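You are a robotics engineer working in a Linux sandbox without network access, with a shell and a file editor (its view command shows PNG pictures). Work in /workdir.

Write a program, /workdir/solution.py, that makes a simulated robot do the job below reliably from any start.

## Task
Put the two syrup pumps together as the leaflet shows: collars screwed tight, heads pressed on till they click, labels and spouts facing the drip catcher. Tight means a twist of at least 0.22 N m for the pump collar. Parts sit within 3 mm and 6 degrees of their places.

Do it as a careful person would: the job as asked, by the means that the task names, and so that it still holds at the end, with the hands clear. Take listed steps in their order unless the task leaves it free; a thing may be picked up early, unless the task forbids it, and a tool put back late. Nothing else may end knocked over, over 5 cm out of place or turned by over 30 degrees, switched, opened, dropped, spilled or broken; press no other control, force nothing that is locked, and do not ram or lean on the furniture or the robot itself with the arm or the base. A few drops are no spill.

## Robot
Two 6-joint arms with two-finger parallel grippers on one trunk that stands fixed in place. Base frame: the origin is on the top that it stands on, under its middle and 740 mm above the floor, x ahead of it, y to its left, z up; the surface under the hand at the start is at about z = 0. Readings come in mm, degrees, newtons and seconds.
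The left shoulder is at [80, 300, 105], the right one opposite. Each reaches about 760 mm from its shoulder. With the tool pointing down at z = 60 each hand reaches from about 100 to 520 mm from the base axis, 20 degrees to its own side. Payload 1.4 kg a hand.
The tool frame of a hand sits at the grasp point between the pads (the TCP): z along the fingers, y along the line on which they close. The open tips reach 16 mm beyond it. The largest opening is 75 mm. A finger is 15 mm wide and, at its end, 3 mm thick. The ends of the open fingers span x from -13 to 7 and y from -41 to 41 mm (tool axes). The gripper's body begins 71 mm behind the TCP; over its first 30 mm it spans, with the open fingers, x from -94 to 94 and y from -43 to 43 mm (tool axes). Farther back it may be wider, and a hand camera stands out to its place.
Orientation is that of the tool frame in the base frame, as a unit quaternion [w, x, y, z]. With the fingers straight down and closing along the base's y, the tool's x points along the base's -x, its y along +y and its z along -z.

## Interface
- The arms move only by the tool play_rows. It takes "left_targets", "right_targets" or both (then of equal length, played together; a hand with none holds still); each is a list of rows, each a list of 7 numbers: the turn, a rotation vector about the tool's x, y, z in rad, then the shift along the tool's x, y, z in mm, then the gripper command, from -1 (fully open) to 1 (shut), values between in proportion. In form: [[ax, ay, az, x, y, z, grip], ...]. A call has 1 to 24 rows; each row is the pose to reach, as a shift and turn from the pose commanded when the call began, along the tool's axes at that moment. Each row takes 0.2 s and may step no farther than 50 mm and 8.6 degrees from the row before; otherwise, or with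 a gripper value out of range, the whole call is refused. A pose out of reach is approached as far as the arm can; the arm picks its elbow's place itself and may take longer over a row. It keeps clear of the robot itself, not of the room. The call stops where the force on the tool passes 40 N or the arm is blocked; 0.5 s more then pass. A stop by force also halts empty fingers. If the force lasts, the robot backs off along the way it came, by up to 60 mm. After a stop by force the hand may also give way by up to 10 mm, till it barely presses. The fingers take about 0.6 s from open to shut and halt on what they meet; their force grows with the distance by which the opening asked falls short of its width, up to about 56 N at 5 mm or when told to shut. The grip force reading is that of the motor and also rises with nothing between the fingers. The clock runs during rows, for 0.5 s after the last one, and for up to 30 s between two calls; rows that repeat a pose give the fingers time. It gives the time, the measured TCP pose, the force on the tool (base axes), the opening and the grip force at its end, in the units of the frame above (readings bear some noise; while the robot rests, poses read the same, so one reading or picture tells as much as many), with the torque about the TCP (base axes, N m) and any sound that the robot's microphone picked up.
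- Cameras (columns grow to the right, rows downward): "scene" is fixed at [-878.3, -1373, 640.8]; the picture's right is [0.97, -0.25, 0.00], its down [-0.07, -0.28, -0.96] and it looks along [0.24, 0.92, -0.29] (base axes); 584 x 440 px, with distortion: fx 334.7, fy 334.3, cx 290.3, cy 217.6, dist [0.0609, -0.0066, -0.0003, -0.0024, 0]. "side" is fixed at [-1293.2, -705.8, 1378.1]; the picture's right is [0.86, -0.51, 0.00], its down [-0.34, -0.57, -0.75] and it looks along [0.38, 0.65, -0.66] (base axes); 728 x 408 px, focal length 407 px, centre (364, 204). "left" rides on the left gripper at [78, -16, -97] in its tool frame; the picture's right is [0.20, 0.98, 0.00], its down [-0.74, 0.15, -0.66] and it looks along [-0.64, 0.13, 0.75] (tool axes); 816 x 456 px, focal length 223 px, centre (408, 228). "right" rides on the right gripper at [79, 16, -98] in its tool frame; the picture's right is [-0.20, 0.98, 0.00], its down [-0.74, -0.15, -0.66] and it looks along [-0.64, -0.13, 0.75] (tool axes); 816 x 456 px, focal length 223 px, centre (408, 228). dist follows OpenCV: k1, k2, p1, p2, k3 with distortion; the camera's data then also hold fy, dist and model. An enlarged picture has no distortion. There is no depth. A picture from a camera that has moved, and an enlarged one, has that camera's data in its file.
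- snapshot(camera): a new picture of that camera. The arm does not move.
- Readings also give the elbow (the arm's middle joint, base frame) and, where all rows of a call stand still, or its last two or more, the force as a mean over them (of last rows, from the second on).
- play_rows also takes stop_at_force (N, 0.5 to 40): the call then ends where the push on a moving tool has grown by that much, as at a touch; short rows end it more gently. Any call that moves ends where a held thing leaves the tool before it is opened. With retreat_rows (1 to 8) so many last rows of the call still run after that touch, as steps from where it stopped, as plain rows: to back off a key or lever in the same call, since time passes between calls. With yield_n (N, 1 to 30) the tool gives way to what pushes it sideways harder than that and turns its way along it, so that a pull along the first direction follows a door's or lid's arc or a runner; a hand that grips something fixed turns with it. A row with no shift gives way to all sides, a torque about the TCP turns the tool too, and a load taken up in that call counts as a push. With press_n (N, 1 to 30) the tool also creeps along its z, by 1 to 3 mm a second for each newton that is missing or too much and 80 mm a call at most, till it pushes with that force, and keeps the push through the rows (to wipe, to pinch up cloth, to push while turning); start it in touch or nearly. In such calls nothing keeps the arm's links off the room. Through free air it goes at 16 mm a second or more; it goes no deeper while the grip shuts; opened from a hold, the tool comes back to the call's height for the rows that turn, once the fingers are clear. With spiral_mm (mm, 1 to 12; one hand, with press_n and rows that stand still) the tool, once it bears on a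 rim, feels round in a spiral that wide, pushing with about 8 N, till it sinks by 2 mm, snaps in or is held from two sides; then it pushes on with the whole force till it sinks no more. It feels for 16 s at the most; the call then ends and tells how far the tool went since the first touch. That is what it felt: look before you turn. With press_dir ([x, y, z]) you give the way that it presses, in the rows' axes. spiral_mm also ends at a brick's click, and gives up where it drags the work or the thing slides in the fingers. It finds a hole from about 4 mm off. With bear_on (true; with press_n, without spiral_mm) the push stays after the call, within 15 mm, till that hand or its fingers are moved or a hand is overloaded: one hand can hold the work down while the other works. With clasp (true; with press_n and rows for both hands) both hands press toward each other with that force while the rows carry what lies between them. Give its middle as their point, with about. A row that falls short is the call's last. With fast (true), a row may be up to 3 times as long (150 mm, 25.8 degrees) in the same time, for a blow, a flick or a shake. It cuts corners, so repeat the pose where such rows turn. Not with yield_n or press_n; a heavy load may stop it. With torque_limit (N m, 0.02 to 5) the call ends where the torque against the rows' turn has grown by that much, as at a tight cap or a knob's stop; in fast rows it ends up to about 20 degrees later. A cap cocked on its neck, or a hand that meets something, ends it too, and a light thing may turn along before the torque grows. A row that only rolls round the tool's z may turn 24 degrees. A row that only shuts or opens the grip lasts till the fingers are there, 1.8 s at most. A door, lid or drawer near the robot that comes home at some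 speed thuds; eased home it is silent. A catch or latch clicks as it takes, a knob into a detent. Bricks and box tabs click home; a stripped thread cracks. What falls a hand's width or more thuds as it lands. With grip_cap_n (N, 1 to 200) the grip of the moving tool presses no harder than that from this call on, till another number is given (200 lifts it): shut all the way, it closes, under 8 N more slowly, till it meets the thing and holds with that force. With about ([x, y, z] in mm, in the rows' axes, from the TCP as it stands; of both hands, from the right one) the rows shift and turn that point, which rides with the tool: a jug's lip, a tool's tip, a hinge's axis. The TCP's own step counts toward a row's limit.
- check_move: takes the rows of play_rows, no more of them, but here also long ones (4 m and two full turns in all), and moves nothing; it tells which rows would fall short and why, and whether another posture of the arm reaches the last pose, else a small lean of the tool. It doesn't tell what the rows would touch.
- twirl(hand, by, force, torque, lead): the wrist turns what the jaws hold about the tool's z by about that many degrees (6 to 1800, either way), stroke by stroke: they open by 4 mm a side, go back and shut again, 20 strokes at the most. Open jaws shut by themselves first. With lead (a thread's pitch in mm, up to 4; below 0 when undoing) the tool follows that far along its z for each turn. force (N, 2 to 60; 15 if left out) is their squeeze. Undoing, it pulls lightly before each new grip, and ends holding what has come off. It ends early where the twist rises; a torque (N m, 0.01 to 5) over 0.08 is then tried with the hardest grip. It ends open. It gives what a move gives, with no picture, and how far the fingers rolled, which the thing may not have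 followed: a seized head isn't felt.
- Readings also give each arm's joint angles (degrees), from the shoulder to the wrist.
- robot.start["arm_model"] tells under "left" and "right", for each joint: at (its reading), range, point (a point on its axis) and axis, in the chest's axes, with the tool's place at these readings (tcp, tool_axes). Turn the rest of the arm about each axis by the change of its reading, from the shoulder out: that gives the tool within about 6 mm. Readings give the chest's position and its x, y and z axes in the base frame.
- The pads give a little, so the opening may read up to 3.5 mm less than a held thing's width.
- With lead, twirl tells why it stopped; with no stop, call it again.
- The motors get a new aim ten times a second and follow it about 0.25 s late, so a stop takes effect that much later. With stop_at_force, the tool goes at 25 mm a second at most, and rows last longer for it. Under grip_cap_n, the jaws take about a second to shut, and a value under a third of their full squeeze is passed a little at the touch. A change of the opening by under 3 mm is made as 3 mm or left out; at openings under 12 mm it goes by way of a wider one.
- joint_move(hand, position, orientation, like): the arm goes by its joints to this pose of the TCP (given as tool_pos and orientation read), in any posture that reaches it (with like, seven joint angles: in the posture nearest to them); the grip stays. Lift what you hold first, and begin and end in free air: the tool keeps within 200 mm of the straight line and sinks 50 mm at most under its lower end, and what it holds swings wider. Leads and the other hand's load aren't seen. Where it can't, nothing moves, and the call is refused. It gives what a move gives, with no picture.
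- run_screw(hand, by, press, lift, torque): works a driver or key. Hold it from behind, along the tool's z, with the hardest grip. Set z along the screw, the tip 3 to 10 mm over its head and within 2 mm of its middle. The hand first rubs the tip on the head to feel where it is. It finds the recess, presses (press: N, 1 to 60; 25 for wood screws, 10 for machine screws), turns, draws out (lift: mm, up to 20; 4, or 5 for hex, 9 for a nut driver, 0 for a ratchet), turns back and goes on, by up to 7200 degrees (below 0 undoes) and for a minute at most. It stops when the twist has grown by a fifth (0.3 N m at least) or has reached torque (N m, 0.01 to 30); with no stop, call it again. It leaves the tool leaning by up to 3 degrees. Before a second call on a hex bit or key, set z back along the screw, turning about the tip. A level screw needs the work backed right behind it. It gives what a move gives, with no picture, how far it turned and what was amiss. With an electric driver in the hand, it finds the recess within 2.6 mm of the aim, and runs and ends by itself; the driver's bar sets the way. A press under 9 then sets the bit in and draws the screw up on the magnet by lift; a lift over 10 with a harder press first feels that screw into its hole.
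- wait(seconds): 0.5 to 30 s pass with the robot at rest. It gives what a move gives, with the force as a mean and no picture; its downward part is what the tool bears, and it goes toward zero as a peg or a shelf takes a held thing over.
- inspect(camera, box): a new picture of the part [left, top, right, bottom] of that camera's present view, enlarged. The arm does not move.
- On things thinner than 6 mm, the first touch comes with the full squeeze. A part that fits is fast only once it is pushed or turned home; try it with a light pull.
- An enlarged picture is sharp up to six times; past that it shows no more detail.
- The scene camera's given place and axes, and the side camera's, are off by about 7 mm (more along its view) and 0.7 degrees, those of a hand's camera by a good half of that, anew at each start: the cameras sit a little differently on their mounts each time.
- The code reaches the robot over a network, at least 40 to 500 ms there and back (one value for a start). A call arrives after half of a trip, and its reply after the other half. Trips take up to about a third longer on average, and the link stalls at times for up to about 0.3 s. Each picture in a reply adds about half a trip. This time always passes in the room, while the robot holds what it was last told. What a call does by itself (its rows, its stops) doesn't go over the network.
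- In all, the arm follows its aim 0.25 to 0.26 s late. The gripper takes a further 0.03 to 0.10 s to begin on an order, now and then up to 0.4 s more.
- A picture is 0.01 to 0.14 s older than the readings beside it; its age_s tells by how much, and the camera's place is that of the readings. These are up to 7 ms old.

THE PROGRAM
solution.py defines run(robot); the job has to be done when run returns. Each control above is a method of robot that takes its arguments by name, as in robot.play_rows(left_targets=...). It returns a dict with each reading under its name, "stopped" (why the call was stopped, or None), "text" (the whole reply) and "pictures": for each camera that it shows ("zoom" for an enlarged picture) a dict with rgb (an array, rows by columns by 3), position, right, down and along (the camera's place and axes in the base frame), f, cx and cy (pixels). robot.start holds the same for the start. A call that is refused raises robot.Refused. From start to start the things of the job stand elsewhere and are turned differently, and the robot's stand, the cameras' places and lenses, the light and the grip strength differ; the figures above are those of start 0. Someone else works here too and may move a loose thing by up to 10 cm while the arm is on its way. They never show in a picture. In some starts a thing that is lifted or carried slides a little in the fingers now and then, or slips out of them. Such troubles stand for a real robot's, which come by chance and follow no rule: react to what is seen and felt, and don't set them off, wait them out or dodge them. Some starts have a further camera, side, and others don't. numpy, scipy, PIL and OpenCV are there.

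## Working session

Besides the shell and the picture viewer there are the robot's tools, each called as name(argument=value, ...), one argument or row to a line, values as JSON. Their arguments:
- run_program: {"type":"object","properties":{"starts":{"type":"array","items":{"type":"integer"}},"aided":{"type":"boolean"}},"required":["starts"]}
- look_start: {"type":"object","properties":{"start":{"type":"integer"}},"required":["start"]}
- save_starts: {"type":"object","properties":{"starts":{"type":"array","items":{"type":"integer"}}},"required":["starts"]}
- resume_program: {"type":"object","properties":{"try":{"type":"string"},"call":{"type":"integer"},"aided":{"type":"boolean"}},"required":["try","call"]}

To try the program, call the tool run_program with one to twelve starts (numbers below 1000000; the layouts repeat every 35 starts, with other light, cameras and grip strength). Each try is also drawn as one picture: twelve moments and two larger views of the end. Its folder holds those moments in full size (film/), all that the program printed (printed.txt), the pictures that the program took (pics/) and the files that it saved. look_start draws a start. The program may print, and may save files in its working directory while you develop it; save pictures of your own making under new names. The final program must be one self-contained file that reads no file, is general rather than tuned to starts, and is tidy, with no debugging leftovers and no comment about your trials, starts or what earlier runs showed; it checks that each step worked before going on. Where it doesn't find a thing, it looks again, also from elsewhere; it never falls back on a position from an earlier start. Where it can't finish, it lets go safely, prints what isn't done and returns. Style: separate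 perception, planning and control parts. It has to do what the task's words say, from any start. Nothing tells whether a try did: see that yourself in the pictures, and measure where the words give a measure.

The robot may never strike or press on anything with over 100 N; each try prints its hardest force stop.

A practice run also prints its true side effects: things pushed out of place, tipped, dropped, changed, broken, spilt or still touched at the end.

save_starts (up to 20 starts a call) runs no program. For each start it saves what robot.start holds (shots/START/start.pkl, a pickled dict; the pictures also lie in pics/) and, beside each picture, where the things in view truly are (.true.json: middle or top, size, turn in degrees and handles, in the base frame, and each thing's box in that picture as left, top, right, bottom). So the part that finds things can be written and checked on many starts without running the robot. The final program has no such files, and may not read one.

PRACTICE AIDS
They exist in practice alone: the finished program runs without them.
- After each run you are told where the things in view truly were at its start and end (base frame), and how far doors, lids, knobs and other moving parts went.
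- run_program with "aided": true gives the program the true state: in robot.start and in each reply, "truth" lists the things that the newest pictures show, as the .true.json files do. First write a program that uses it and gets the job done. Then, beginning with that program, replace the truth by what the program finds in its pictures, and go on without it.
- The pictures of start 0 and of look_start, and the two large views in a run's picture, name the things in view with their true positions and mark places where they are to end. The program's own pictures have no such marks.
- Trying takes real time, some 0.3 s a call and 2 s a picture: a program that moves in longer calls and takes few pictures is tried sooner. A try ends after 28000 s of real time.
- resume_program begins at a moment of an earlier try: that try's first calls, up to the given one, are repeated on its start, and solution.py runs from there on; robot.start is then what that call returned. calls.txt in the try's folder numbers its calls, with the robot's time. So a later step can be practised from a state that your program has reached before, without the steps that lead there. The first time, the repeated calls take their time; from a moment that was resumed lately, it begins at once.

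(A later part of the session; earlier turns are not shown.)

```bash
cd /workdir && cat src/l_rig.py && cat src/m_skills.py && cat exp19.py && cat show.py
```

```text
# ======================================================================================
# Control: both arms among the things
# ======================================================================================

SURVEY_POSTURES = np.array([[20, -25, 127, 35, 37, 86], [16, -9, 110, 59, 50, 110], [-6, 23, 29, 79, 112, 111],
                            [-81, 3, 98, 76, 48, 109], [-54, -20, 87, 77, 101, -101], [3, -11, 109, 79, 133, -101],
                            [53, -2, 94, 75, 134, -96], [19, -11, 112, 73, 135, -102]], float)
UNSEEN = Body(Shape([box((420, 900), span(900), (0, 285))]), shift())
UNSURE = Shape([lathe((0, 130), (JAR_TOP, 130))])


class Rig:
    """The two arms and the scene: travelling clear of things, and measuring where things are."""

    def __init__(self, robot):
        self.calibration, self.scene = Calibration(), Scene()
        self.models = self.calibration.models
        self.arms = {hand: Arm(robot, self.models[hand]) for hand in HANDS}

    def space(self, arm):
        other = self.arms[OTHER[arm.hand]]
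        obstacles = self.scene.obstacles(arm.held) + ([] if other.is_at(PARKED) else other.bodies())
        if not self.scene.things:
            return Space(arm.model, obstacles + [UNSEEN], arm.opening, floor=CRUISE_HEIGHT)
        if arm.held is None:
            return Space(arm.model, obstacles, arm.opening)
        return Space(arm.model, obstacles, arm.opening, Body(arm.held.shape, arm.load), keep_level=arm.held.is_standing_jar)

    def travel(self, arm, joints):
        path = self.space(arm).route(arm.joints, joints) if np.isfinite(joints).all() else None
        if path is None:
            raise Unreachable(f"there is no clear way for the {arm.hand} arm")
        arm.follow(path)

    def travel_to(self, arm, tool):
        self.travel(arm, arm.model.motor_angles(tool))

    def withdraw(self, arm):
        """Takes an empty hand straight back, or up where that leads clearer of things."""
        space, start = self.space(arm), arm.tool
        ways = np.array([blend(start, moved(start @ shift(z=-back * APPROACH), UP * up * APPROACH), np.linspace(0.1, 1, 8))
                         for back, up in ((1, 0), (0.7, 0.7), (0, 1), (0.5, 0), (0, 0.5))])
        room = space.clearance(space.postures(ways))
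        if space.clearance(arm.joints[None])[0] < PATH_MARGIN and room.min(1).max() > -20:
            arm.line(ways[np.argmax(room.min(1) + 0.1 * room.mean(1) + (3, 0, 0, 0, 0)), -1])

    def park(self, arm):
        if not arm.is_at(PARKED):
            self.travel(arm, PARKED)

    def free_arm(self, hand):
        """The arm of a hand, once the other one is out of its way, unless that is holding something out to it."""
        if not self.arms[OTHER[hand]].held:
            self.park(self.arms[OTHER[hand]])
        return self.arms[hand]

    def view(self, arm, box=None):
        view = arm.view(box)
        view.robot = ROBOT_BASE + link_bodies(arm.hand, arm.joints) + self.arms[OTHER[arm.hand]].bodies()
        return view

    def close_up(self, arm, points, pad):
        """An enlarged picture of some points with room around them, as far as the camera has them in view."""
        local = apply(inverse(arm.tool @ arm.model.mount()), points)
        depth = np.maximum(local[:, 2:], 20.0)
        pixels, room = local[:, :2] / depth * WIDE_FOCAL + WIDE_SIZE / 2, pad / depth * WIDE_FOCAL
        low, high = (np.clip(side, 0, WIDE_SIZE) for side in ((pixels - room).min(0), (pixels + room).max(0)))
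        size = WIDE_SIZE * max(((high - low) / WIDE_SIZE).max(), 1 / 6)
        corner = np.clip((low + high - size) / 2, 0, WIDE_SIZE - size)
        return self.view(arm, np.round([*corner, *corner + size]).astype(int))

    def look_at(self, point, occluders, **wishes):
        """Brings a hand's camera to where it shows a point; returns that arm, or None."""
        options = [(cost + arm.is_at(PARKED) / 2, arm.hand, joints) for arm in self.arms.values()
                   for cost, joints in viewpoints(self.space(arm), arm.joints, point, occluders, **wishes)]
        for _, hand, joints in sorted(options, key=lambda option: option[0])[:4]:
            with suppress(Setback):
                self.travel(self.free_arm(hand), joints)
                return self.arms[hand]
        return None

    def look_around(self, spot, count):
        """Wide views of a spot on the table, from some sides."""
        views = []
        for azimuth in RANDOM.uniform(0, 360) + np.linspace(0, 360, count, endpoint=False):
            arm = self.look_at(np.append(spot, 10.0), self.scene.of("leaflet"), facing=turn(2, azimuth)[:, 0],
                               distance=290.0, elevations=(50, 80))
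            views += [self.view(arm)] if arm else []
        return views

    def sweep(self):
        """Wide views of the whole table, from both hands."""
        views = []
        for hand in HANDS:
            arm = self.free_arm(hand) if self.scene.things else self.arms[hand]
            for posture in SURVEY_POSTURES:
                if not self.scene.things or self.space(arm).clearance(posture[None])[0] > PATH_MARGIN:
                    with suppress(Setback):
                        self.travel(arm, posture)
                        views.append(self.view(arm))
            self.park(arm)
        return views

    def survey(self):
        """Looks over the table with both hands, calibrates the arms by it and finds the things."""
        for hand, arm in self.arms.items():
            arm.line(pose(turn(1, -25) @ TOOL_DOWN, (340, 300 * SIDE[hand], 235)), 30.0)
        views, kinds = self.sweep(), list(LOOKS)
        for view in views:
            self.calibration.add(view)
        self.calibration.solve()
        self.scene.take_stock(kinds[:3], views)
        self.scene.take_stock(kinds[3:6], views)
        for hand in HANDS:
            self.calibration.lower(hand, self.scene.table_level([view for view in views if view.hand == hand]))
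        for thing in self.scene.things:
            thing.pose = moved(thing.pose, (0, 0, -thing.pose[2, 3]))
        self.scene.take_stock(kinds[1:], views)
        self.scene.map_the_rest(views)
        for jar in self.scene.of(*JARS):
            self.scene.face_label(jar, views)
        note('survey missing %s' % self.scene.missing())

    def _find_anew(self, views, area):
        """Brings an area up to date by wide views; a part that they seem to show has to bear a closer look."""
        self.scene.update(views, area)
        for rounds_left in reversed(range(4)):
            phantoms = [thing for thing in self.scene.things if thing.unproven and not self.confirm(thing, 4.0).shown]
            for thing in phantoms:
                note('phantom %s at %s' % (thing.kind, thing.middle))
                self.scene.disbelieve(thing)
            if phantoms and rounds_left:
                self.scene.take_stock(HOLDS, views, area, any_way_up=True)

    def search_around(self, lost):
        """Looks for a thing around its last place, and for whatever else has moved there."""
        spot = lost.middle[:2]
        self.scene.forget(lost)
        self.scene.unsure = [Body(UNSURE, shift(*spot))]
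        views = self.look_around(spot, 4)
        self._find_anew(views, np.clip(spot + [[-200], [200]], *WORK_AREA))
        note('searched around %s: missing %s' % (spot, self.scene.missing()))

    def search_everywhere(self, count):
        """Looks over the whole table again, and from near by at some spots of it."""
        views = self.sweep()
        for y in np.linspace(*self.scene.extent[:, 1], count):
            views += self.look_around(RANDOM.uniform((150, y - 80), (500, y + 80)), 2)
        self._find_anew(views, WORK_AREA)
        self.scene.map_the_rest(views)
        note('searched everywhere: missing %s' % self.scene.missing())

    def read_label(self, jar):
        """Looks at the sides of a standing jar till it is clear which one has the label."""
        views = []
        for _ in range(6):
            votes = label_votes(jar, views, self.scene.others(jar))
            for side in np.argsort(np.minimum(votes[:, 0], 1.5) - 2 * np.minimum(votes[:, 1], 1)):
                frame = jar.pose @ pose(turn(2, 90 * side))
                arm = self.look_at(apply(frame, LABEL[:4].mean(0)), self.scene.things, facing=-frame[:3, 1],
                                   elevations=(10, 55))
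                if arm:
                    views.append(self.view(arm))
                    break
            if self.scene.face_label(jar, views):
                break

    def measure(self, arm, thing, spread=3.0, height=2.0, lean=None):
        """Measures a resting thing anew, near where it is taken to be; returns the fit that a close-up gives."""
        views, fits = [self.close_up(arm, thing.points, 6 + 2 * spread)], []
        lean = lean or (2.0 if thing.kind in ("barrel", "plunger") or thing.is_tumbled else 0.4)
        other, occluders = self.arms[OTHER[arm.hand]], self.scene.others(thing)
        if other.held is thing:
            height, lean, occluders = spread, spread, occluders + other.bodies()
        for looseness in (1, 2.5):
            motions = loose_freedom(thing, spread * looseness, height * looseness ** 0.5, lean * looseness)
            fits.append(fit_pose(thing, motions, views, occluders))
            note('measure', thing, fits[-1], views, self.scene.others(thing))
            if fits[0].support > GOOD_SUPPORT:
                break
        rivals = [fit_pose(guess, motions, views, occluders) for guess in lookalikes(thing)]
        fits += [rival for rival in rivals if all(rival.support > fit.support + 0.06 for fit in fits)]
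        fit = likeliest(thing, fits, views[0], 1 + lean)
        note('RIVAL', thing, fit, views, self.scene.others(thing)) if any(fit is rival for rival in rivals) else None
        if fit.shown:
            self.scene.move(thing, fit.pose)
            thing.unproven = False
        return fit

    def confirm(self, thing, *wishes):
        """Measures a resting thing with a camera that is near it, else from elsewhere; returns the best fit."""
        top = np.append(thing.middle[:2], thing.bounds[1][2] + 2)
        fits = [self.measure(arm, thing, *wishes) for arm in self.arms.values() if norm(arm.eye - top) < 220]
        for azimuth in RANDOM.uniform(0, 360) + np.array([0, 180]):
            if not any(fit.shown for fit in fits):
                arm = self.look_at(top, self.scene.others(thing), facing=turn(2, azimuth)[:, 0], distance=170.0)
                fits += [self.measure(arm, thing, *wishes)] if arm else []
        return max(fits, key=lambda fit: (fit.shown, fit.seen > 60, fit.support), default=Fit(thing.pose, 0.0, 0))

    def measure_held(self, arm):
        """Measures how the held thing sits between the fingers; it may have turned or slid down in them."""
        thing, fits = arm.held, []
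        enough = GOOD_SUPPORT if thing.kind == "catcher" else HELD_SUPPORT
        views = [self.close_up(arm, thing.points, 12.0)]
        for looseness, slid in ((1.0, 0), (3.0, 0), (2.5, 8), (2.5, 16), (2.5, 24), (2.5, 32), (7.0, 0)):
            motions = held_freedom(arm.tool, looseness)
            guess = Body(thing.shape, moved(thing.pose, UP * -slid))
            fits.append(fit_pose(guess, motions, views, self.scene.others(thing), apply(arm.tool, PAD)))
            note('held', thing, fits[-1], views, self.scene.others(thing), arm.tool)
            if fits[-1].shown and fits[-1].support > enough:
                break
        fit = likeliest(thing, fits, views[0], 5.0)
        if fit.shown:
            thing.pose, arm.load = fit.pose, inverse(arm.tool) @ fit.pose
# ======================================================================================
# Control: picking, placing and pushing
# ======================================================================================

SQUEEZE = {"catcher": 25, "brown jar": 40, "honey jar": 40, "barrel": 25, "spring": 12, "plunger": 25, "collar": 45, "head": 35}


def grip(arm, thing, tool, hold):
    """Goes straight to a tool pose and shuts the fingers on a thing."""
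    arm.line(tool, 8.0)
    arm.settle(tool)
    arm.shut(SQUEEZE[thing.kind])
    note('gripped %.1f of %.1f miss %.1f' % (arm.opening, hold.width, arm.miss(tool)))
    if not -4.5 < arm.opening - hold.width < 2.5:
        raise Mislaid(thing, f"the fingers missed the {thing.kind}")


def release(arm, spare=SPARE_OPENING):
    arm.relax()
    arm.open(arm.opening + 2 + spare)


def require_at(thing, planned, seen):
    """Gives up a grasp unless the thing was seen, and about as it lay when the grasp was planned."""
    if not seen:
        raise Mislaid(thing, f"the {thing.kind} isn't where it was")
    if norm(thing.middle - planned.middle) > 14 or thing.pose[:3, 2] @ planned.pose[:3, 2] < 0:
        raise Setback(f"the {thing.kind} lies otherwise than planned for")


def approach(rig, thing, move):
    """Brings the open hand of a move near a thing, and measures the thing on the way; returns the arm."""
    arm, planned = rig.free_arm(move.hand), replace(thing)
    arm.open(move.grasp.hold.width + SPARE_OPENING)
    rig.travel_to(arm, thing.pose @ move.grasp.pose @ shift(z=-APPROACH))
    fit, vouched = rig.measure(arm, thing), thing.fitted or thing.refound or rig.arms[OTHER[arm.hand]].held is thing
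    require_at(thing, planned, fit.shown if vouched else fit.clear)
    arm.settle(thing.pose @ move.grasp.pose @ shift(z=-APPROACH / 2), 1.5)
    require_at(thing, planned, not rig.measure(arm, thing, 1.0, 1.0).refuted)
    return arm


def take(rig, thing, move):
    """Takes hold of a thing with the grasp of a move, which centres it between the pads; returns the arm."""
    arm = approach(rig, thing, move)
    grip(arm, thing, thing.pose @ move.grasp.pose, move.grasp.hold)
    load = inverse(arm.tool) @ thing.pose
    arm.held, arm.hold, arm.load = thing, move.grasp.hold, shift(y=-apply(load @ move.grasp.pose, PAD)[1]) @ load
    thing.refound = False
    return arm


def lift(rig, arm):
    """Lifts the held thing free, and further by as much as it slides down in the fingers."""
    start, rise = arm.held.middle[2], lift_to_free(rig.scene, arm.held)
    arm.line(moved(arm.tool, UP * rise), 8.0)
    rig.measure_held(arm)
    lacking = start + rise - arm.held.middle[2]
    if lacking > 10:
        with suppress(Unreachable):
            arm.line(moved(arm.tool, UP * lacking), 8.0)
        rig.measure_held(arm)


def draw_in(rig, arm):
    """Takes the held thing away from the table's border while it is still low, as far as there is room."""
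    space, inward = rig.space(arm), rig.scene.way_in(shift(*arm.held.middle))
    for share, rise, veer in itertools.product((1.0, 0.6), (10, 35), (0, 35, -35)):
        way = share * turn(2, veer) @ inward
        path = space.straight(arm.joints, way + UP * rise) if norm(way) > 30 else None
        if path is not None:
            note('draw in %s of %s rise %d' % (way, inward, rise))
            return arm.follow(path)


def hand_over(rig, giver, move):
    """Holds the held thing out to the other hand, which takes it; returns that hand's arm."""
    rig.travel_to(giver, move.place.pose @ move.grasp.pose)
    rig.measure_held(giver)
    taker = take(rig, giver.held, move.onward)
    giver.held = None
    giver.open(giver.opening + SPARE_OPENING)
    giver.line(giver.tool @ shift(z=-APPROACH))
    rig.measure_held(taker)
    rig.park(giver)
    return taker


def carry(rig, arm, place):
    """Brings the held thing over a place; returns the pose that the thing is to have there."""
    thing = arm.held
    grasps = alike_grasps(thing.kind, Grasp(inverse(arm.load), arm.hold))
    tool = Planner(rig.scene, rig.models, thing, grasps).best_tool(place, arm.hand)
    if tool is None:
        raise Unreachable(f"the {thing.kind} can't be put down as it is held")
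    rig.travel_to(arm, moved(tool, UP * place.rise))
    return tool @ arm.load


def set_down(rig, arm, place):
    """Puts the held thing on the table."""
    thing, goal = arm.held, carry(rig, arm, place)
    rig.measure_held(arm)
    arm.settle(moved(goal, UP * 10) @ inverse(arm.load), 1.5)
    arm.lower(moved(goal, UP * -8) @ inverse(arm.load), 1.5, steered=12)
    release(arm)
    thing.pose = goal
    rig.withdraw(arm)
    if not rig.confirm(thing).shown:
        raise Mislaid(thing, f"the {thing.kind} didn't stay where it was put")


def put_aside(rig, arm):
    """Puts the held thing on the nearest free spot that suits the way it is held, else down where it is."""
    thing = arm.held
    planner = Planner(rig.scene, rig.models, thing)
    arm.relax()
    with suppress(Unreachable):
        lift(rig, arm)
    for any_way_up in (False, True):
        for spot in sorted(itertools.islice(planner.free_spots(any_way_up), 120), key=planner.remoteness):
            with suppress(Unreachable):
                return set_down(rig, arm, spot)
    with suppress(Unreachable):
        arm.lower(moved(arm.tool, UP * -thing.points[:, 2].min()), 1.5, step=6.0)
    release(arm)
    raise Mislaid(thing, f"there was no good place to put the {thing.kind} down")


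def shove(rig, thing, landmark, way, length, press=0.0):
    """Pushes a thing with the shut fingertips, or drags it as they press down on it.

    way is the frame, on a landmark thing, along whose y they go.
    """
    plan = best_shove(rig.scene, rig.models, thing, landmark.pose @ way, length)
    if plan is None:
        raise Setback(f"there is no room to push the {thing.kind}")
    arm, local_tool = rig.free_arm(plan[0]), inverse(landmark.pose) @ plan[1]
    arm.open(FULL_OPENING)
    rig.travel_to(arm, plan[1] @ shift(z=-APPROACH))
    if rig.measure(arm, landmark).refuted:
        raise Mislaid(landmark, f"the {landmark.kind} isn't where it was")
    arm.shut(10)
    tool, ahead = landmark.pose @ local_tool, unit((landmark.pose @ way)[:3, 1] * (1, 1, 0))
    arm.line(moved(tool, UP * LIFT))
    if arm.lower(tool, steered=0, step=5.0) > 3:
        raise Setback(f"the fingers don't get down beside the {thing.kind}")
    for gone in np.arange(0 if press else 3, length + 9, 3):
        arm.through(moved(tool, ahead * gone)[None], force=(0, 0, -press))
        note('  shove %.0f at %s strain %s' % (gone, apply(inverse(landmark.pose), apply(arm.tool, PAD)), arm.force()))
        if (arm.tool - tool)[:3, 3] @ ahead > length or arm.force() @ ahead > 4:
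            break
    arm.relax()
    arm.line(moved(arm.tool, -8 * ahead) @ shift(z=-APPROACH))
    arm.open(FULL_OPENING)


def push_free(rig, thing):
    """Pushes a thing that is too far off or hemmed in toward where it can be gripped."""
    if not rig.confirm(thing).shown:
        raise Mislaid(thing, f"the {thing.kind} isn't where it was")
    push = Planner(rig.scene, rig.models, thing).freeing_push()
    if push is None:
        raise Setback(f"there is no way to bring the {thing.kind} to its place")
    way, length = push
    note('push %s along %s by %.0f' % (thing.kind, way[:3, 1], length))
    shove(rig, thing, thing, inverse(thing.pose) @ way, length + SHOVE_GAP / 2)
    thing.pose = moved(thing.pose, way[:3, 1] * length)
    if not rig.confirm(thing, 5.0).shown:
        raise Mislaid(thing, f"the {thing.kind} didn't go where it was pushed")


def choose_move(rig, thing, goal, shunned):
    """The next move toward a goal, or None. It is added to the shunned ones, in case it goes wrong."""
    planner = Planner(rig.scene, rig.models, thing)
    if not planner.can_reach(goal):
        raise Setback(f"no hand can get the {thing.kind} into its place")
    for _ in range(8):
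        move = planner.next_move(goal, shunned)
        if move is None:
            break
        shunned.append(move)
        if planner.can_carry(move):
            return move
    return None


def bring(rig, thing, goal, shunned):
    """Brings a thing over its place in the assembly; returns the arm and the pose that the thing is to have."""
    for _ in range(6):
        if thing.is_standing_jar and not thing.label_known:
            rig.read_label(thing)
        move = choose_move(rig, thing, goal, shunned)
        if move is None:
            push_free(rig, thing)
            continue
        note('move %s %s tilt %.0f final %s' % (thing.kind, move.hand, lean_of(move.grasp.pose @ pose(TOOL_DOWN)), move.place.final))
        arm = take(rig, thing, move)
        lift(rig, arm)
        draw_in(rig, arm)
        if move.onward:
            arm, move = hand_over(rig, arm, move), move.onward
        if move.place.final:
            return arm, carry(rig, arm, goal)
        set_down(rig, arm, move.place)
        shunned.pop()
    raise Setback(f"there is no good grasp to fit the {thing.kind} with")
LAST=1
_lay=Job.lay_catcher;_cnt=[0]
_settle=Arm.settle;_lower=Arm.lower
def lay(self,stand,catcher):
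    _cnt[0]+=1
    if _cnt[0]>1: return _lay(self,stand,catcher)
    k=int(abs(stand.pose[0,3])*1000)%7;off=stand.pose[:3,0]*[8,7,-10,17,-30,12,-6][k];note('OFFSET %s'%[8,7,-10,17,-30,12,-6][k])
    def settle(arm,tool,*a,**kw):
        near=arm.held is not None and norm((tool@arm.load-stand.pose)[:2,3])<80
        return _settle(arm,moved(tool,off*near),*a,**kw)
    def lower(arm,tool,*a,**kw):
        near=arm.held is not None and norm((tool@arm.load-stand.pose)[:2,3])<80
        return _lower(arm,moved(tool,off*near),*a,**kw)
    Arm.settle,Arm.lower=settle,lower
    try: _lay(self,stand,catcher)
    finally: Arm.settle,Arm.lower=_settle,_lower
Job.lay_catcher=lay
# show.py run item...   item: #fit or picture number ; options w= c=
exec(open('dev.py').read())
run=sys.argv[1];o=dict(w=560,c=3);ims=[];F=None
for a in sys.argv[2:]:
    if '=' in a: o[a[0]]=int(a[2:]);continue
    r=run
    if ':' in a: r,a=a.split(':');F=None
    if a[0]=='f': F=F or load_fits(r);im=fit_image(F[int(a[1:])])
    else: im=cv2.convertScaleAbs(cv2.imread(sorted(glob.glob(f'runs/{r}/im{int(a):04d}*.png'))[-1]),alpha=1.5)
    cv2.putText(im,a,(8,30),0,1,(0,0,255),2);ims.append(im)
    if r!=run: F=None
sheet(ims,o['c'],o['w'])
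```

```bash
cd /workdir && cat src/f_scene.py && cat src/n_fitting.py && cat src/d_fitting.py
```

```text
# ======================================================================================
# Perception: the things on the table
# ======================================================================================

JARS = ("brown jar", "honey jar")
LEAST_SHARE = 0.68
BORDERS = np.array([[80, 150], [80, -150]])


@dataclass(eq=False)
class Thing(Body):
    """A body of a known kind.

    fitted: it has reached its place in the assembly. label_known: its frame has the label on the -y side.
    unproven: it was found in a search for things lying any way up, and no close-up has shown it since.
    refound: it was lost and has been found again since it was last held.
    """
    kind: str
    fitted: bool = False
    label_known: bool = False
    unproven: bool = False
    refound: bool = False

    @property
    def is_tumbled(self):
        return abs(lean_of(self.pose) - LOOKS[self.kind].tilts[0]) > 10

    @property
    def is_standing_jar(self):
        return self.kind in JARS and not self.is_tumbled


def heading_axes(frame):
    """Axes whose z is vertical and whose x is the level direction across the frame's z."""
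    across = np.cross(UP, frame[:3, 2]) if 20 < lean_of(frame) < 160 else frame[:3, 0] * (1, 1, 0)
    return np.column_stack([unit(across), np.cross(UP, unit(across)), UP])


def loose_freedom(thing, spread, height, lean):
    """Likely motions of a thing that rests near its pose: spread and height in mm, lean in degrees."""
    lying, is_round = 20 < lean_of(thing.pose) < 160, LOOKS[thing.kind].period == 0
    spin = 0.0 if is_round and not lying else min(np.degrees(1.3 * spread / thing.shape.radius), 10)
    return freedom([lean, 0.0 if is_round and lying else lean, spin], [spread, spread, height], heading_axes(thing.pose))


def held_freedom(tool, looseness):
    """Likely motions of a thing between the pads: mainly those that leave it flat against them."""
    return freedom([looseness ** 0.6, 2.5 * looseness, looseness ** 0.6],
                   [1.2 * looseness, 0.6 * looseness ** 0.3, 1.2 * looseness], tool[:3, :3])


def lookalikes(thing):
    """The thing in other poses that give much the same outline: a collar upside down, the catcher slid lengthwise."""
    motions = {"collar": [(180, 0, 0, 0, 0, 0)], "catcher": [(0, 0, 0, x, 0, 0) for x in range(-96, 97, 12) if x]}
    return [replace(thing, pose=thing.pose @ displaced(shift(), thing.shape.middle, np.array(motion, float)))
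            for motion in motions.get(thing.kind, ()) if not thing.fitted]


def likeliest(thing, fits, view, lean):
    """The fit to believe, of a first one and some bolder ones. A spring seen from its side is judged by its turns."""
    favour = 0.03
    if thing.kind == "spring" and abs(unit(thing.middle - view.eye) @ thing.pose[:3, 2]) < 0.8:
        fits, favour = [fit_coil(fit, view, lean) for fit in fits], 0.01
    return max(fits, key=lambda fit: (fit.shown, fit.support + favour * (fit is fits[0])))


def overlap(first, second):
    """How deep the first body reaches into the second, taken without its hollows."""
    if norm(first.middle - second.middle) > first.shape.radius + second.shape.radius:
        return 0.0
    points = apply(inverse(second.pose), np.vstack([first.points, first.middle]))
    return -min(solid.distance(points).min() for solid in second.shape.solids)


def nearest_views(views, body, count):
    showing = [view for view in views if view.inside(*view.project(body.middle), border=-20)]
    return sorted(showing, key=lambda view: norm(view.eye - body.middle) / view.focal)[:count]


def label_votes(jar, views, occluders):
    """For each of a jar's four sides: how much of it the views show, and how much of that shows a label's edge."""
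    spots = np.array([[(x, LABEL[0, 1], edge + way * step) for x in np.linspace(-15, 15, 8)
                       for edge, way in ((LABEL[0, 2], 1), (LABEL[2, 2], -1))] for step in (5.0, -6.0)])
    votes = np.zeros((4, 2))
    for side, view in itertools.product(range(4), views):
        frame = jar.pose @ pose(turn(2, 90 * side))
        points = apply(frame, spots.reshape(-1, 3))
        pixels, depth = view.project(points)
        seen = view.inside(pixels, depth)
        for other in (*view.own_hand(), *view.robot, *occluders):
            seen[seen] = ~other.hides(points[seen], view.eye, 3.0)
        seen, facing = seen.reshape(2, -1).all(0), -frame[:3, 1] @ unit(view.eye - points.mean(0))
        if facing > 0.15 and seen.sum() > 3:
            column, row = np.round(pixels.reshape(2, -1, 2)[:, seen]).astype(int).transpose(2, 0, 1)
            within, beside = smoothed(view, 1)[row, column, 2] + 6
            weight = seen.mean() * min(facing * view.focal / depth.mean() * 4, 1) ** 2
            votes[side] += weight * np.array([1, np.mean(within > 1.6 * beside)])
    return votes


def bore_is_empty(barrel, view):
    """Whether the black floor of a barrel's bore shows in its full width from above; a spring hides its edge."""
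    ticks = np.arange(-15, 15, 0.2)
    floor = np.stack(np.meshgrid(ticks, ticks, [BORE_FLOOR]), -1)[:, :, 0]
    pixels = np.float32(view.project(apply(barrel.pose, floor))[0])
    bright = np.log(cv2.remap(smoothed(view, 2), pixels, None, cv2.INTER_LINEAR, borderValue=(255,) * 3).mean(-1) + 8)
    dark = ndimage.binary_opening(bright < np.percentile(bright, 2) + 0.3, iterations=6)
    width = 2 * 0.2 * cv2.minEnclosingCircle(np.float32(np.argwhere(dark)))[1] if dark.any() else 0.0
    note('floor width %.1f' % width)
    return width > 13.3


class Scene:
    """All that is known to be on the table.

    lost: things whose places aren't known any more. unsure: regions to keep out of till they are found.
    phantoms: things that wide views seemed to show, but close-ups didn't.
    """

    def __init__(self):
        self.things, self.lost, self.unsure, self.phantoms = [], [], [], []
        self.clutter, self.extent = None, None

    def of(self, *kinds):
        return [thing for thing in self.things if thing.kind in kinds]

    def others(self, *things):
        return [other for other in self.things if other not in things]

    def obstacles(self, *without):
        return self.others(*without) + ROBOT_BASE + self.unsure + ([self.clutter] if self.clutter else [])

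    def missing(self):
        return [kind for kind in ("stand", *HOLDS) if len(self.of(kind)) < LOOKS[kind].count]

    def way_in(self, frame):
        """The level way from a pose to the inner part of the region over which the parts are spread."""
        return np.append(np.clip(frame[:2, 3], *self.extent + BORDERS) - frame[:2, 3], 0.0)

    def move(self, thing, frame):
        """Gives a thing a new pose; what has been fitted to the stand goes along with it."""
        for part in self.things if thing.kind == "stand" else ():
            if part.fitted:
                part.pose = frame @ inverse(thing.pose) @ part.pose
        thing.pose = frame

    def forget(self, thing):
        if thing in self.things:
            self.things.remove(thing)
            self.lost.append(thing)

    def disbelieve(self, thing):
        self.phantoms.append(replace(thing))
        self.forget(thing)

    def _add(self, found):
        """Takes in a thing that was found, as one that had been lost if there is one of its kind."""
        for thing in [thing for thing in self.lost if thing.kind == found.kind][:1]:
            self.lost.remove(thing)
            self.move(thing, found.pose)
            found, thing.label_known, thing.unproven, thing.refound = thing, False, found.unproven, True
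        self.things.append(found)
        if self.clutter:
            local = Body(found.shape, inverse(self.clutter.pose) @ found.pose)
            self.clutter.shape = self.clutter.shape.without([local])

    def evidence(self, views, area=WORK_AREA):
        evidence = Evidence(views, self.of("leaflet", *JARS), area)
        for thing in self.things:
            evidence.explain(thing)
        return evidence

    def _guesses(self, kind, evidence, tilts):
        guesses = [guess for tilt in tilts for guess in evidence.candidates(kind, tilt, 4 + 3 * LOOKS[kind].count)]
        if kind == "plunger":
            sockets = [drainer.pose @ shift(DRAINER_SOCKET_X, 0, DRAINER_FLOOR) for drainer in self.of("drainer")]
            guesses = [(0.5, socket) for socket in sockets] + [
                guess for guess in guesses if all(norm((guess[1] - socket)[:2, 3]) > 20 for socket in sockets)]
        return [(score, Thing(SHAPES[kind], frame, kind)) for score, frame in sorted(guesses, key=lambda guess: -guess[0])]

    def _refined(self, guess, views, any_way_up):
        """The guess fitted to the views, and its support as a share of what is usual."""
        look, views = LOOKS[guess.kind], nearest_views(views, guess, 9)
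        height, lean = {"barrel": (4, 5), "head": (5, 3)}.get(guess.kind, (2.5, 0.3))
        if any_way_up and guess.kind in HOLDS and guess.kind != "spring":
            height, lean = height + RANDOM.uniform(0, 6), lean + RANDOM.uniform(0, 9)
        for spread, needed in ((np.clip(guess.shape.radius / 10, 4, 12), 0.55), (3, 0)):
            fit = fit_pose(guess, loose_freedom(guess, spread, height, lean), views, self.things, most=100)
            guess, support = replace(guess, pose=fit.pose), fit.support / look.support * (fit.seen > 30)
            if support < needed:
                break
        letdowns = sum(other.kind == guess.kind and norm(other.middle - guess.middle) < 20 for other in self.phantoms)
        return replace(guess, unproven=any_way_up and guess.kind in HOLDS), support - 0.25 * letdowns

    def _has_room(self, thing, others):
        nested = (("plunger", "drainer"), ("drainer", "plunger"))
        return all(overlap(thing, other) < 4 and norm(thing.middle - other.middle) > 10 for other in others
                   if (thing.kind, other.kind) not in nested and not (thing.kind == "stand" and other.fitted))

    def _best_apart(self, found, count):
        """The best of the found things that leave room for each other and for the known ones."""
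        chosen = []
        for _, support, thing in sorted(found, key=lambda entry: -entry[0]):
            if support > LEAST_SHARE and len(chosen) < count and self._has_room(thing, self.things + [c for _, c in chosen]):
                chosen.append((support, thing))
        return chosen

    def _search(self, kind, evidence, views, any_way_up):
        """Adds the things of a kind that are missing, as far as the views show them."""
        look, missing, found = LOOKS[kind], LOOKS[kind].count - len(self.of(kind)), []
        guesses = self._guesses(kind, evidence, look.tilts if any_way_up else look.tilts[:1])
        for attempt, share in enumerate((0, 1 / 2, 1 / 4, 3 / 4, 0, 1 / 2)):
            for score, guess in guesses:
                spin = share * (720 if guess.is_tumbled and kind in JARS else look.period)
                jitter = RANDOM.normal(size=6) * (0, 0, 3, 2, 2, 0) * attempt + (0, 0, spin, 0, 0, 0)
                pivot = guess.pose[:3, 3] if kind == "head" else guess.middle
                thing, support = self._refined(replace(guess, pose=displaced(guess.pose, pivot, jitter)), views, any_way_up)
                found.append((support + 0.6 * score, support, thing))
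            chosen = self._best_apart(found, missing)
            sure = [thing for support, thing in chosen if support > 1]
            if kind == "leaflet" or (len(sure) == missing and kind not in JARS):
                break
            guesses = guesses[:1] if sure and kind in JARS else [
                (score, guess) for score, guess in guesses if score > 0.5 * guesses[0][0]
                and all(norm(guess.middle - thing.middle) > thing.shape.radius for thing in sure)]
        for _, thing in chosen:
            note('found %s s%.2f lean %.0f at %s' % (kind, _, lean_of(thing.pose), thing.middle))
            self._add(thing)
            evidence.explain(thing)

    def take_stock(self, kinds, views, area=WORK_AREA, any_way_up=False):
        """Searches the views for the things of some kinds that are missing."""
        evidence = self.evidence(views, area)
        for kind in kinds:
            if len(self.of(kind)) < LOOKS[kind].count:
                self._search(kind, evidence, views, any_way_up)

    def _is_gone(self, thing, views):
        fit = fit_pose(thing, loose_freedom(thing, 3, 2.5, 1.5), nearest_views(views, thing, 6), self.others(thing), most=100)
        return fit.seen > 50 and fit.support < 0.8 * LOOKS[thing.kind].support

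    def update(self, views, area):
        """Brings what is known of an area up to date with new views."""
        doubted = [thing for thing in self.of(*list(LOOKS)[1:]) if not thing.fitted
                   and (np.clip(thing.middle[:2], *area) == thing.middle[:2]).all() and self._is_gone(thing, views)]
        for thing in doubted:
            self.forget(thing)
        note('doubted %s' % [thing.kind for thing in doubted])
        self.take_stock(list(LOOKS)[1:], views, area, any_way_up=True)
        for thing in doubted:
            if thing in self.lost and self._has_room(thing, self.things):
                self.lost.remove(thing)
                self.things.append(thing)
        for jar in self.of(*JARS):
            self.face_label(jar, views)
        self.unsure = []

    def face_label(self, jar, views):
        """Turns a jar's frame so that the label is on its -y side; tells whether that side is known."""
        if not jar.label_known:
            seen, labelled = label_votes(jar, views, self.others(jar)).T
            scores = np.minimum(seen, 1.5) * (labelled / (seen + 1e-6) - 0.45)
            second, first = np.argsort(scores)[-2:]
            note('label %s %s %s' % (jar.kind, seen, labelled))
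            if scores[first] - scores[second] > 0.3:
                jar.pose, jar.label_known = jar.pose @ pose(turn(2, 90 * first)), True
        return jar.label_known

    def table_level(self, views):
        """How high some views place the feet of the known things."""
        fits = [fit_pose(thing, loose_freedom(thing, 3, 3, 0.3), nearest_views(views, thing, 6), self.others(thing))
                for thing in self.of(*JARS, "drainer", "stand", "catcher")]
        return np.median([0.0] + [fit.pose[2, 3] for fit in fits if fit.support > 0.35 and fit.seen > 100])

    def map_the_rest(self, views):
        """Notes what else lies about, and how far the parts are spread over the table."""
        self.clutter = self.evidence(views).clutter()
        places = np.array([thing.middle[:2] for thing in self.things if thing.kind in HOLDS] + [[150, 0], [400, 0]])
        self.extent = np.array([[120, places[:, 1].min()], [min(places[:, 0].max(), 520), places[:, 1].max()]])
# ======================================================================================
# Control: fitting, screwing and pressing
# ======================================================================================
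< truncated lines 283-309 >
...s(toward):
    """Sideways offsets to try in turn, first along the camera's line of sight, where pictures tell least."""
    ahead = unit(toward * (1, 1, 0))
    steps = [(0, 0), (0, 0), (2.2, 0), (-2.2, 0), (4.4, 0), (-4.4, 0), (0, 1.8), (0, -1.8)]
    return [along * ahead + across * np.cross(UP, ahead) for along, across in steps]


def find_stand(rig, arm, stand):
    """Measures the stand below the held part; where that hides it, the hand steps aside for the picture."""
    fits = [rig.measure(arm, stand, 2.0)]
    start, aside = arm.tool, unit(np.cross(UP, stand.middle - arm.eye))
    for offset in (aside * side * way + UP * rise for way, rise in ((65, 10), (90, 40)) for side in (1, -1)):
        space, way = rig.space(arm), blend(start, moved(start, offset), np.linspace(0.2, 1, 5))
        room = min(space.clearance(arm.joints[None])[0] - 1, 6)
        if not fits[-1].shown and space.clearance(space.postures(way)).min() > room:
            arm.line(way[-1])
            fits.append(rig.measure(arm, stand, 2.0))
            arm.line(start)
    if not fits[-1].shown and any(fit.refuted for fit in fits):
        raise Mislaid(stand, "the stand isn't where it was")


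def press_home(arm, seat):
    """Presses the held head straight down, harder and harder; tells whether it clicked."""
    tool, point = seat @ inverse(arm.load), apply(arm.load, (0, 0, 10))
    for force in range(4, 37, 2):
        if arm.clicked:
            arm.line(seat @ shift(z=HEAD_HOME) @ inverse(arm.load), 6.0)
            break
        arm.through(arm.level_with(tool)[None], 6.0, (0, 0, -force), point)
        note('  press %.0f at %s strain %s' % (force, difference(arm.held.pose, seat), arm.force()))
    return arm.clicked


def sink(arm, seat, fitting):
    """Lowers the held part from above its seat, wiggling it where it sticks; tells whether it went in."""
    thing, guide = arm.held, apply(arm.load, (0, 0, fitting.guide))
    foot = fitting.release - 3 * (fitting.release == fitting.rest)
    tool = seat @ shift(z=foot) @ inverse(arm.load)
    left, before = arm.lower(tool, steered=fitting.entry + 1 - foot, point=guide), np.inf
    while thing.pose[2, 3] - seat[2, 3] > fitting.release + fitting.slack:
        if before - left < 2.5:
            return False
        arm.wiggle()
        left, before = arm.lower(tool, 4.5, point=guide), left
    return True


def insert(rig, arm, goal, locate_seat, fitting):
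    """Brings the held part onto the seat that locate_seat measures; returns the seat, turned as the goal is."""
    thing = arm.held
    for offset in trial_offsets(thing.middle - arm.eye):
        for gap in (12.0, 7.0):
            rig.measure_held(arm)
            seat = moved(upright(*locate_seat(arm)[:3, 3], yaw_of(goal)), offset)
            arm.settle(seat @ shift(z=fitting.entry + gap) @ inverse(arm.load), 0.8, apply(arm.load, (0, 0, fitting.guide)))
        note('over %s %s' % (thing.kind, difference(thing.pose, seat)))
        arm.clicked = False
        if sink(arm, seat, fitting) and (not fitting.clicks or press_home(arm, seat)):
            note('in %s %s' % (thing.kind, difference(thing.pose, seat)))
            return seat
        note('blocked %s %s' % (thing.kind, difference(thing.pose, seat)))
        arm.relax()
        arm.line(seat @ shift(z=fitting.entry + 13 + 12 * fitting.clicks) @ inverse(arm.load), 6.0)
    raise Setback(f"the {thing.kind} doesn't go in")


def is_tight(rises):
    """Whether the torque has risen well beyond the twist asked for, or stays beyond it because something slips."""
    return np.mean(rises[-2:]) > TIGHT_TWIST + 2 * TWIST_DOUBT or min(rises[-6:]) > TIGHT_TWIST + TWIST_DOUBT / 2


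def turn_collar(arm, first, axis, angle, free_angle, twists):
    """One clockwise stroke from a tool pose; returns the angle turned and whether the collar has got tight.

    Beyond free_angle it goes in small steps and presses harder, which keeps the stand from turning along.
    twists gathers the torques, whose median is the running friction.
    """
    turned, rises = 0.0, [0.0]
    while turned < angle and not is_tight(rises):
        step, push = (9, 3) if turned < free_angle and rises[-1] < 0.1 else (3 if rises[-1] < 0.2 else 1.5, 8)
        turned = min(turned + step, angle)
        arm.through(spun(first, axis, -turned)[None], force=(0, 0, -push))
        rises.append(arm.twist - min(np.median(twists[-40:]), 0.2))
        twists.append(arm.twist)
        note('  turn %.1f got %.1f strain %s T %.2f rise %.2f' % (turned, -difference(arm.tool, first)[2], arm.force(), arm.twist, rises[-1]))
    return turned, is_tight(rises)


def screw(rig, collar, jar, shunned):
    """Turns a collar clockwise, stroke by stroke, till the torque rises as at the end of its thread."""
    plan = best_stroke(rig.models, rig.scene.obstacles(collar), collar, shunned)
    if plan is None:
        raise Setback("there is no room to turn the collar")
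    (move, angle), twists = plan, [0.08] * 3
    shunned.append(move)
    note('stroke %s tilt %.0f angle %.0f' % (move.hand, lean_of(move.grasp.pose @ pose(TOOL_DOWN)), angle))
    arm = approach(rig, collar, move)
    rig.measure(arm, jar, 1.5)
    for _ in range(int(1100 / angle) + 1):
        first, axis = plumb(collar.pose) @ move.grasp.pose, collar.pose[:3, 3]
        grip(arm, collar, first, move.grasp.hold)
        free_angle = (axis[2] - jar.pose[2, 3] - COLLAR_TIGHT - 1.5) / THREAD_PITCH * 360
        turned, tight = turn_collar(arm, first, axis, angle, free_angle, twists)
        release(arm)
        if tight:
            return rig.withdraw(arm)
        arm.through(np.array([spun(first, axis, -back) for back in np.linspace(turned, 0, 12)]), 16.0)
        rig.measure(arm, collar, 1.5, 2.0, 1.0)
    raise Setback("the collar doesn't get tight")
# ======================================================================================
# Perception: measuring a pose by the edges in pictures
# ======================================================================================

RANDOM = np.random.default_rng(0)
FAIR_SUPPORT, CLEAR_SUPPORT, GOOD_SUPPORT, HELD_SUPPORT = 0.42, 0.56, 0.6, 0.68


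@dataclass
class Fit:
    """A measured pose, the share of its edges that the pictures show, and how many were in sight."""
    pose: np.ndarray
    support: float
    seen: int

    @property
    def shown(self):
        return self.seen > 20 and self.support > FAIR_SUPPORT

    @property
    def clear(self):
        return self.shown and self.support > CLEAR_SUPPORT

    @property
    def refuted(self):
        return self.seen > 60 and self.support < 0.75 * FAIR_SUPPORT


def freedom(turns, shifts, axes=np.eye(3)):
    """Columns of likely turns (degrees) and shifts (mm) about and along the given axes."""
    columns = np.kron(np.eye(2), axes) * np.concatenate([turns, shifts])
    return columns[:, norm(columns.T) > 0]


def displaced(frame, pivot, motion):
    return shift(*pivot) @ small_motion(motion) @ shift(*-pivot) @ frame


def smoothed(view, step):
    octave = int(max(np.round(np.log2(step)), 0))
    if octave not in view.cache:
        view.cache[octave] = cv2.GaussianBlur(view.rgb, (0, 0), 0.7 * 2 ** octave)
    return view.cache[octave].astype(np.float32)


def edges_across(view, pixels, across, step, count=5):
    """Offsets (pixels) and strengths of the clearest picture edges along lines across the given points."""
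    ticks, along = np.arange(-18, 19) * step, across[:, ::-1] * (1, -1)
    picture = smoothed(view, step)
    line = pixels[:, None] + ticks[:, None] * across[:, None]
    colours = np.array([cv2.remap(picture, (line + k * 1.6 * max(step, 1) * along[:, None]).astype(np.float32), None,
                                  cv2.INTER_LINEAR, borderMode=cv2.BORDER_REPLICATE) for k in (-1, 0, 1)])
    slopes = (colours[:, :, 2:] - colours[:, :, :-2]) / min(step, 1)
    slope = norm(slopes.mean(0))
    clarity = slope * (slope / (norm(slopes).mean(0) + 1e-6)) ** 2 / (colours[1, :, 1:-1].mean(-1) + 50)
    before, here, after = slope[:, :-2], slope[:, 1:-1], slope[:, 2:]
    strengths = np.where((here > before) & (here >= after), 1 - 1 / (1 + (clarity[:, 1:-1] / 0.09) ** 2), 0)
    offsets = ticks[2:-2] + step * np.clip((before - after) / (2 * (before + after - 2 * here) - 1e-6), -1, 1)
    best = np.argsort(-strengths * (1 - 0.3 * np.abs(ticks[2:-2]) / ticks[-1]), axis=1)[:, :count]
    return np.take_along_axis(offsets, best, 1), np.take_along_axis(strengths, best, 1)


def visible_edges(view, body, occluders, most):
    """Edge points of the body that the view should show: places, pixels, pixel normals and pixels per mm."""
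    scale = view.focal / max(view.project(body.middle)[1], 60.0)
    points, ways = body.shape.edges(apply(inverse(body.pose), view.eye), 3.0 / scale)
    points, ways = apply(body.pose, points), ways @ body.pose[:3, :3].T
    pixels, depth = view.project(points)
    along = view.project(points + ways)[0] - pixels
    keep = np.flatnonzero(view.inside(pixels, depth, 4.0) & (norm(along) > 0.15 * view.focal / np.maximum(depth, 1)))
    keep = keep[::len(keep) // (2 * most) + 1]
    for other, margin in [(other, 0.5) for other in view.own_hand()] + [(body, -0.35)] + [
            (other, -0.35) for other in occluders]:
        keep = keep[~other.hides(points[keep], view.eye, margin)]
    return points[keep], pixels[keep], unit(along[keep])[:, ::-1] * (1, -1), view.focal / depth[keep]


def edge_clues(view, body, pivot, motions, share, occluders, most):
    """For the body's edge points: pixels moved per motion, nearby picture edges, and the noise to expect."""
    points, pixels, across, scale = visible_edges(view, body, occluders, most)
    if len(points) < 6:
        return None
    travel = np.cross(np.radians(motions[:3].T)[:, None], points - pivot) + motions[3:].T[:, None]
    rates = ((view.project(points + 0.01 * travel)[0] - pixels) * across).sum(-1).T / 0.01
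    step = max(0.6, (2.5 * share * np.percentile(norm(rates), 90) + 3) / 16)
    offsets, strengths = edges_across(view, pixels, across, step)
    noise = np.maximum(np.hypot(0.55, 0.2 * scale), 0.7 * step)
    return rates / noise[:, None], offsets / noise[:, None], strengths, np.full(len(points), 1 / (2 + len(points) / 40))


def best_state(state, share, rates, offsets, strengths, weights):
    """The motion, near the given one, that lays most edge points on picture edges."""
    strengths = strengths / (1 + 0.15 * strengths.sum(1, keepdims=True))

    def matches(steps, width):
        misses = offsets - (steps @ rates.T)[..., None]
        return misses, strengths * np.exp(-0.5 * (misses / width) ** 2)

    def scores(steps, likeness):
        return np.log(0.12 + likeness) @ weights - 0.5 * ((state + steps) ** 2).sum(1)

    ticks = np.arange(-30.0, 31.0)
    table = (strengths[:, None] * np.exp(-0.5 * ((offsets[:, None] - ticks[:, None]) / 2.0) ** 2)).sum(-1)
    steps = RANDOM.normal(size=(int(40 + 900 * share), len(state))) * share * 1.1
    steps[0] = 0
    cells = np.clip(np.round(steps @ rates.T).astype(int) + 30, 0, 60)
    steps = steps[np.argsort(-scores(steps, table[np.arange(len(table)), cells]))[:int(6 + 20 * share)]]
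    products = (rates[:, :, None] * rates[:, None]).reshape(len(rates), -1)
    for width in (2.5, 2.0, 2.0, 1.5, 1.5, 1.2, 1.0, 1.0, 1.0, 1.0):
        misses, likeness = matches(steps, width)
        pull = likeness / (0.12 + likeness.sum(-1, keepdims=True)) * weights[:, None] / width ** 2
        stiffness = (pull.sum(-1) @ products).reshape(-1, len(state), len(state)) + np.eye(len(state))
        force = (pull * misses).sum(-1) @ rates - state - steps
        steps = steps + 1.4 * np.linalg.solve(stiffness, force[..., None])[..., 0]
    return state + steps[np.argmax(scores(steps, matches(steps, 1.0)[1].sum(-1)))]


def fit_pose(body, motions, views, occluders=(), pivot=None, most=200):
    """Moves the body, within the given likely motions, till its edges lie on those of the views."""
    pivot = body.middle if pivot is None else pivot
    occluders = [other for other in occluders if norm(other.middle - body.middle) < other.shape.radius + 260]
    doubt = (np.radians(norm(motions[:3].T)) * body.shape.radius + norm(motions[3:].T)).max()
    shares = [1.0] + [0.3 ** k for k in range(1, 5) if doubt * 0.3 ** (k - 1) > 0.8] + [0.0]
    state = np.zeros(motions.shape[1])
    for share in shares:
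        trial = Body(body.shape, displaced(body.pose, pivot, motions @ state))
        clues = [edge_clues(view, trial, pivot, motions, share, occluders, most) for view in views]
        if not any(clues):
            return Fit(body.pose, 0.0, 0)
        rates, offsets, strengths, weights = (np.concatenate(part) for part in zip(*filter(None, clues)))
        before, state = state, best_state(state, share, rates, offsets, strengths, weights)
    misses = offsets - (rates @ (state - before))[:, None]
    shown = (strengths * np.exp(-0.5 * (misses / 1.3) ** 2)).max(1)
    return Fit(displaced(body.pose, pivot, motions @ state), float(np.average(shown, weights=weights)), len(shown))


def wire_contrast(view, frames):
    """For poses of a spring: how clearly the view shows both edges of the wire of its middle turns."""
    turns = np.linspace(-3.5, 3.5, 98)
    wire = np.column_stack([turn(2, 360 * turns)[:, :2, 0] * COIL_RADIUS, SPRING_TOP / 2 + COIL_PITCH * turns])
    pixels, depth = view.project(wire @ frames[:, :3, :3].transpose(0, 2, 1) + frames[:, None, :3, 3])
    across = unit(np.gradient(pixels, axis=1))[..., ::-1] * (1, -1) * (view.focal / depth)[..., None]
    picture, contrast = np.log(smoothed(view, 1) + 30), 0.0
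    for edge in (-WIRE_RADIUS, WIRE_RADIUS):
        before, after = (cv2.remap(picture, np.float32(pixels + across * (edge + step)), None, cv2.INTER_LINEAR,
                                   borderMode=cv2.BORDER_REPLICATE) for step in (-0.17, 0.17))
        contrast += np.minimum(norm(after - before), 0.5).mean(1)
    return contrast


def fit_coil(fit, view, lean):
    """A spring's fit corrected by the spacing of its turns, which tells its distance, and judged by how they show."""
    middle = apply(fit.pose, UP * SPRING_TOP / 2)
    sight = unit(middle - view.eye)
    side = unit(np.cross(fit.pose[:3, 2], sight))
    motions = freedom([lean, 0.0, 1.0], [0.4, 0.0, 7.0], np.column_stack([side, np.cross(sight, side), sight]))
    states = RANDOM.uniform(-1, 1, (5000, 5))
    for spread in np.geomspace(0.15, 0.01, 9):
        frames = displaced(fit.pose, middle, states[:, 1:] @ motions.T) @ pose(turn(2, 180 * states[:, 0]))
        scores = wire_contrast(view, frames) - 0.004 * (states[:, 1:] ** 2).sum(1)
        best = np.argsort(-scores)[:20]
        states = np.repeat(states[best], 20, 0) + RANDOM.normal(size=(400, 5)) * spread * (0.5, 1, 2, 2, 1)
    frame = frames[best[0]] @ pose(turn(2, -yaw_of(inverse(fit.pose) @ frames[best[0]])))
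    return Fit(frame, 0.17 * fit.support + 0.95 * scores.max(), fit.seen)
```

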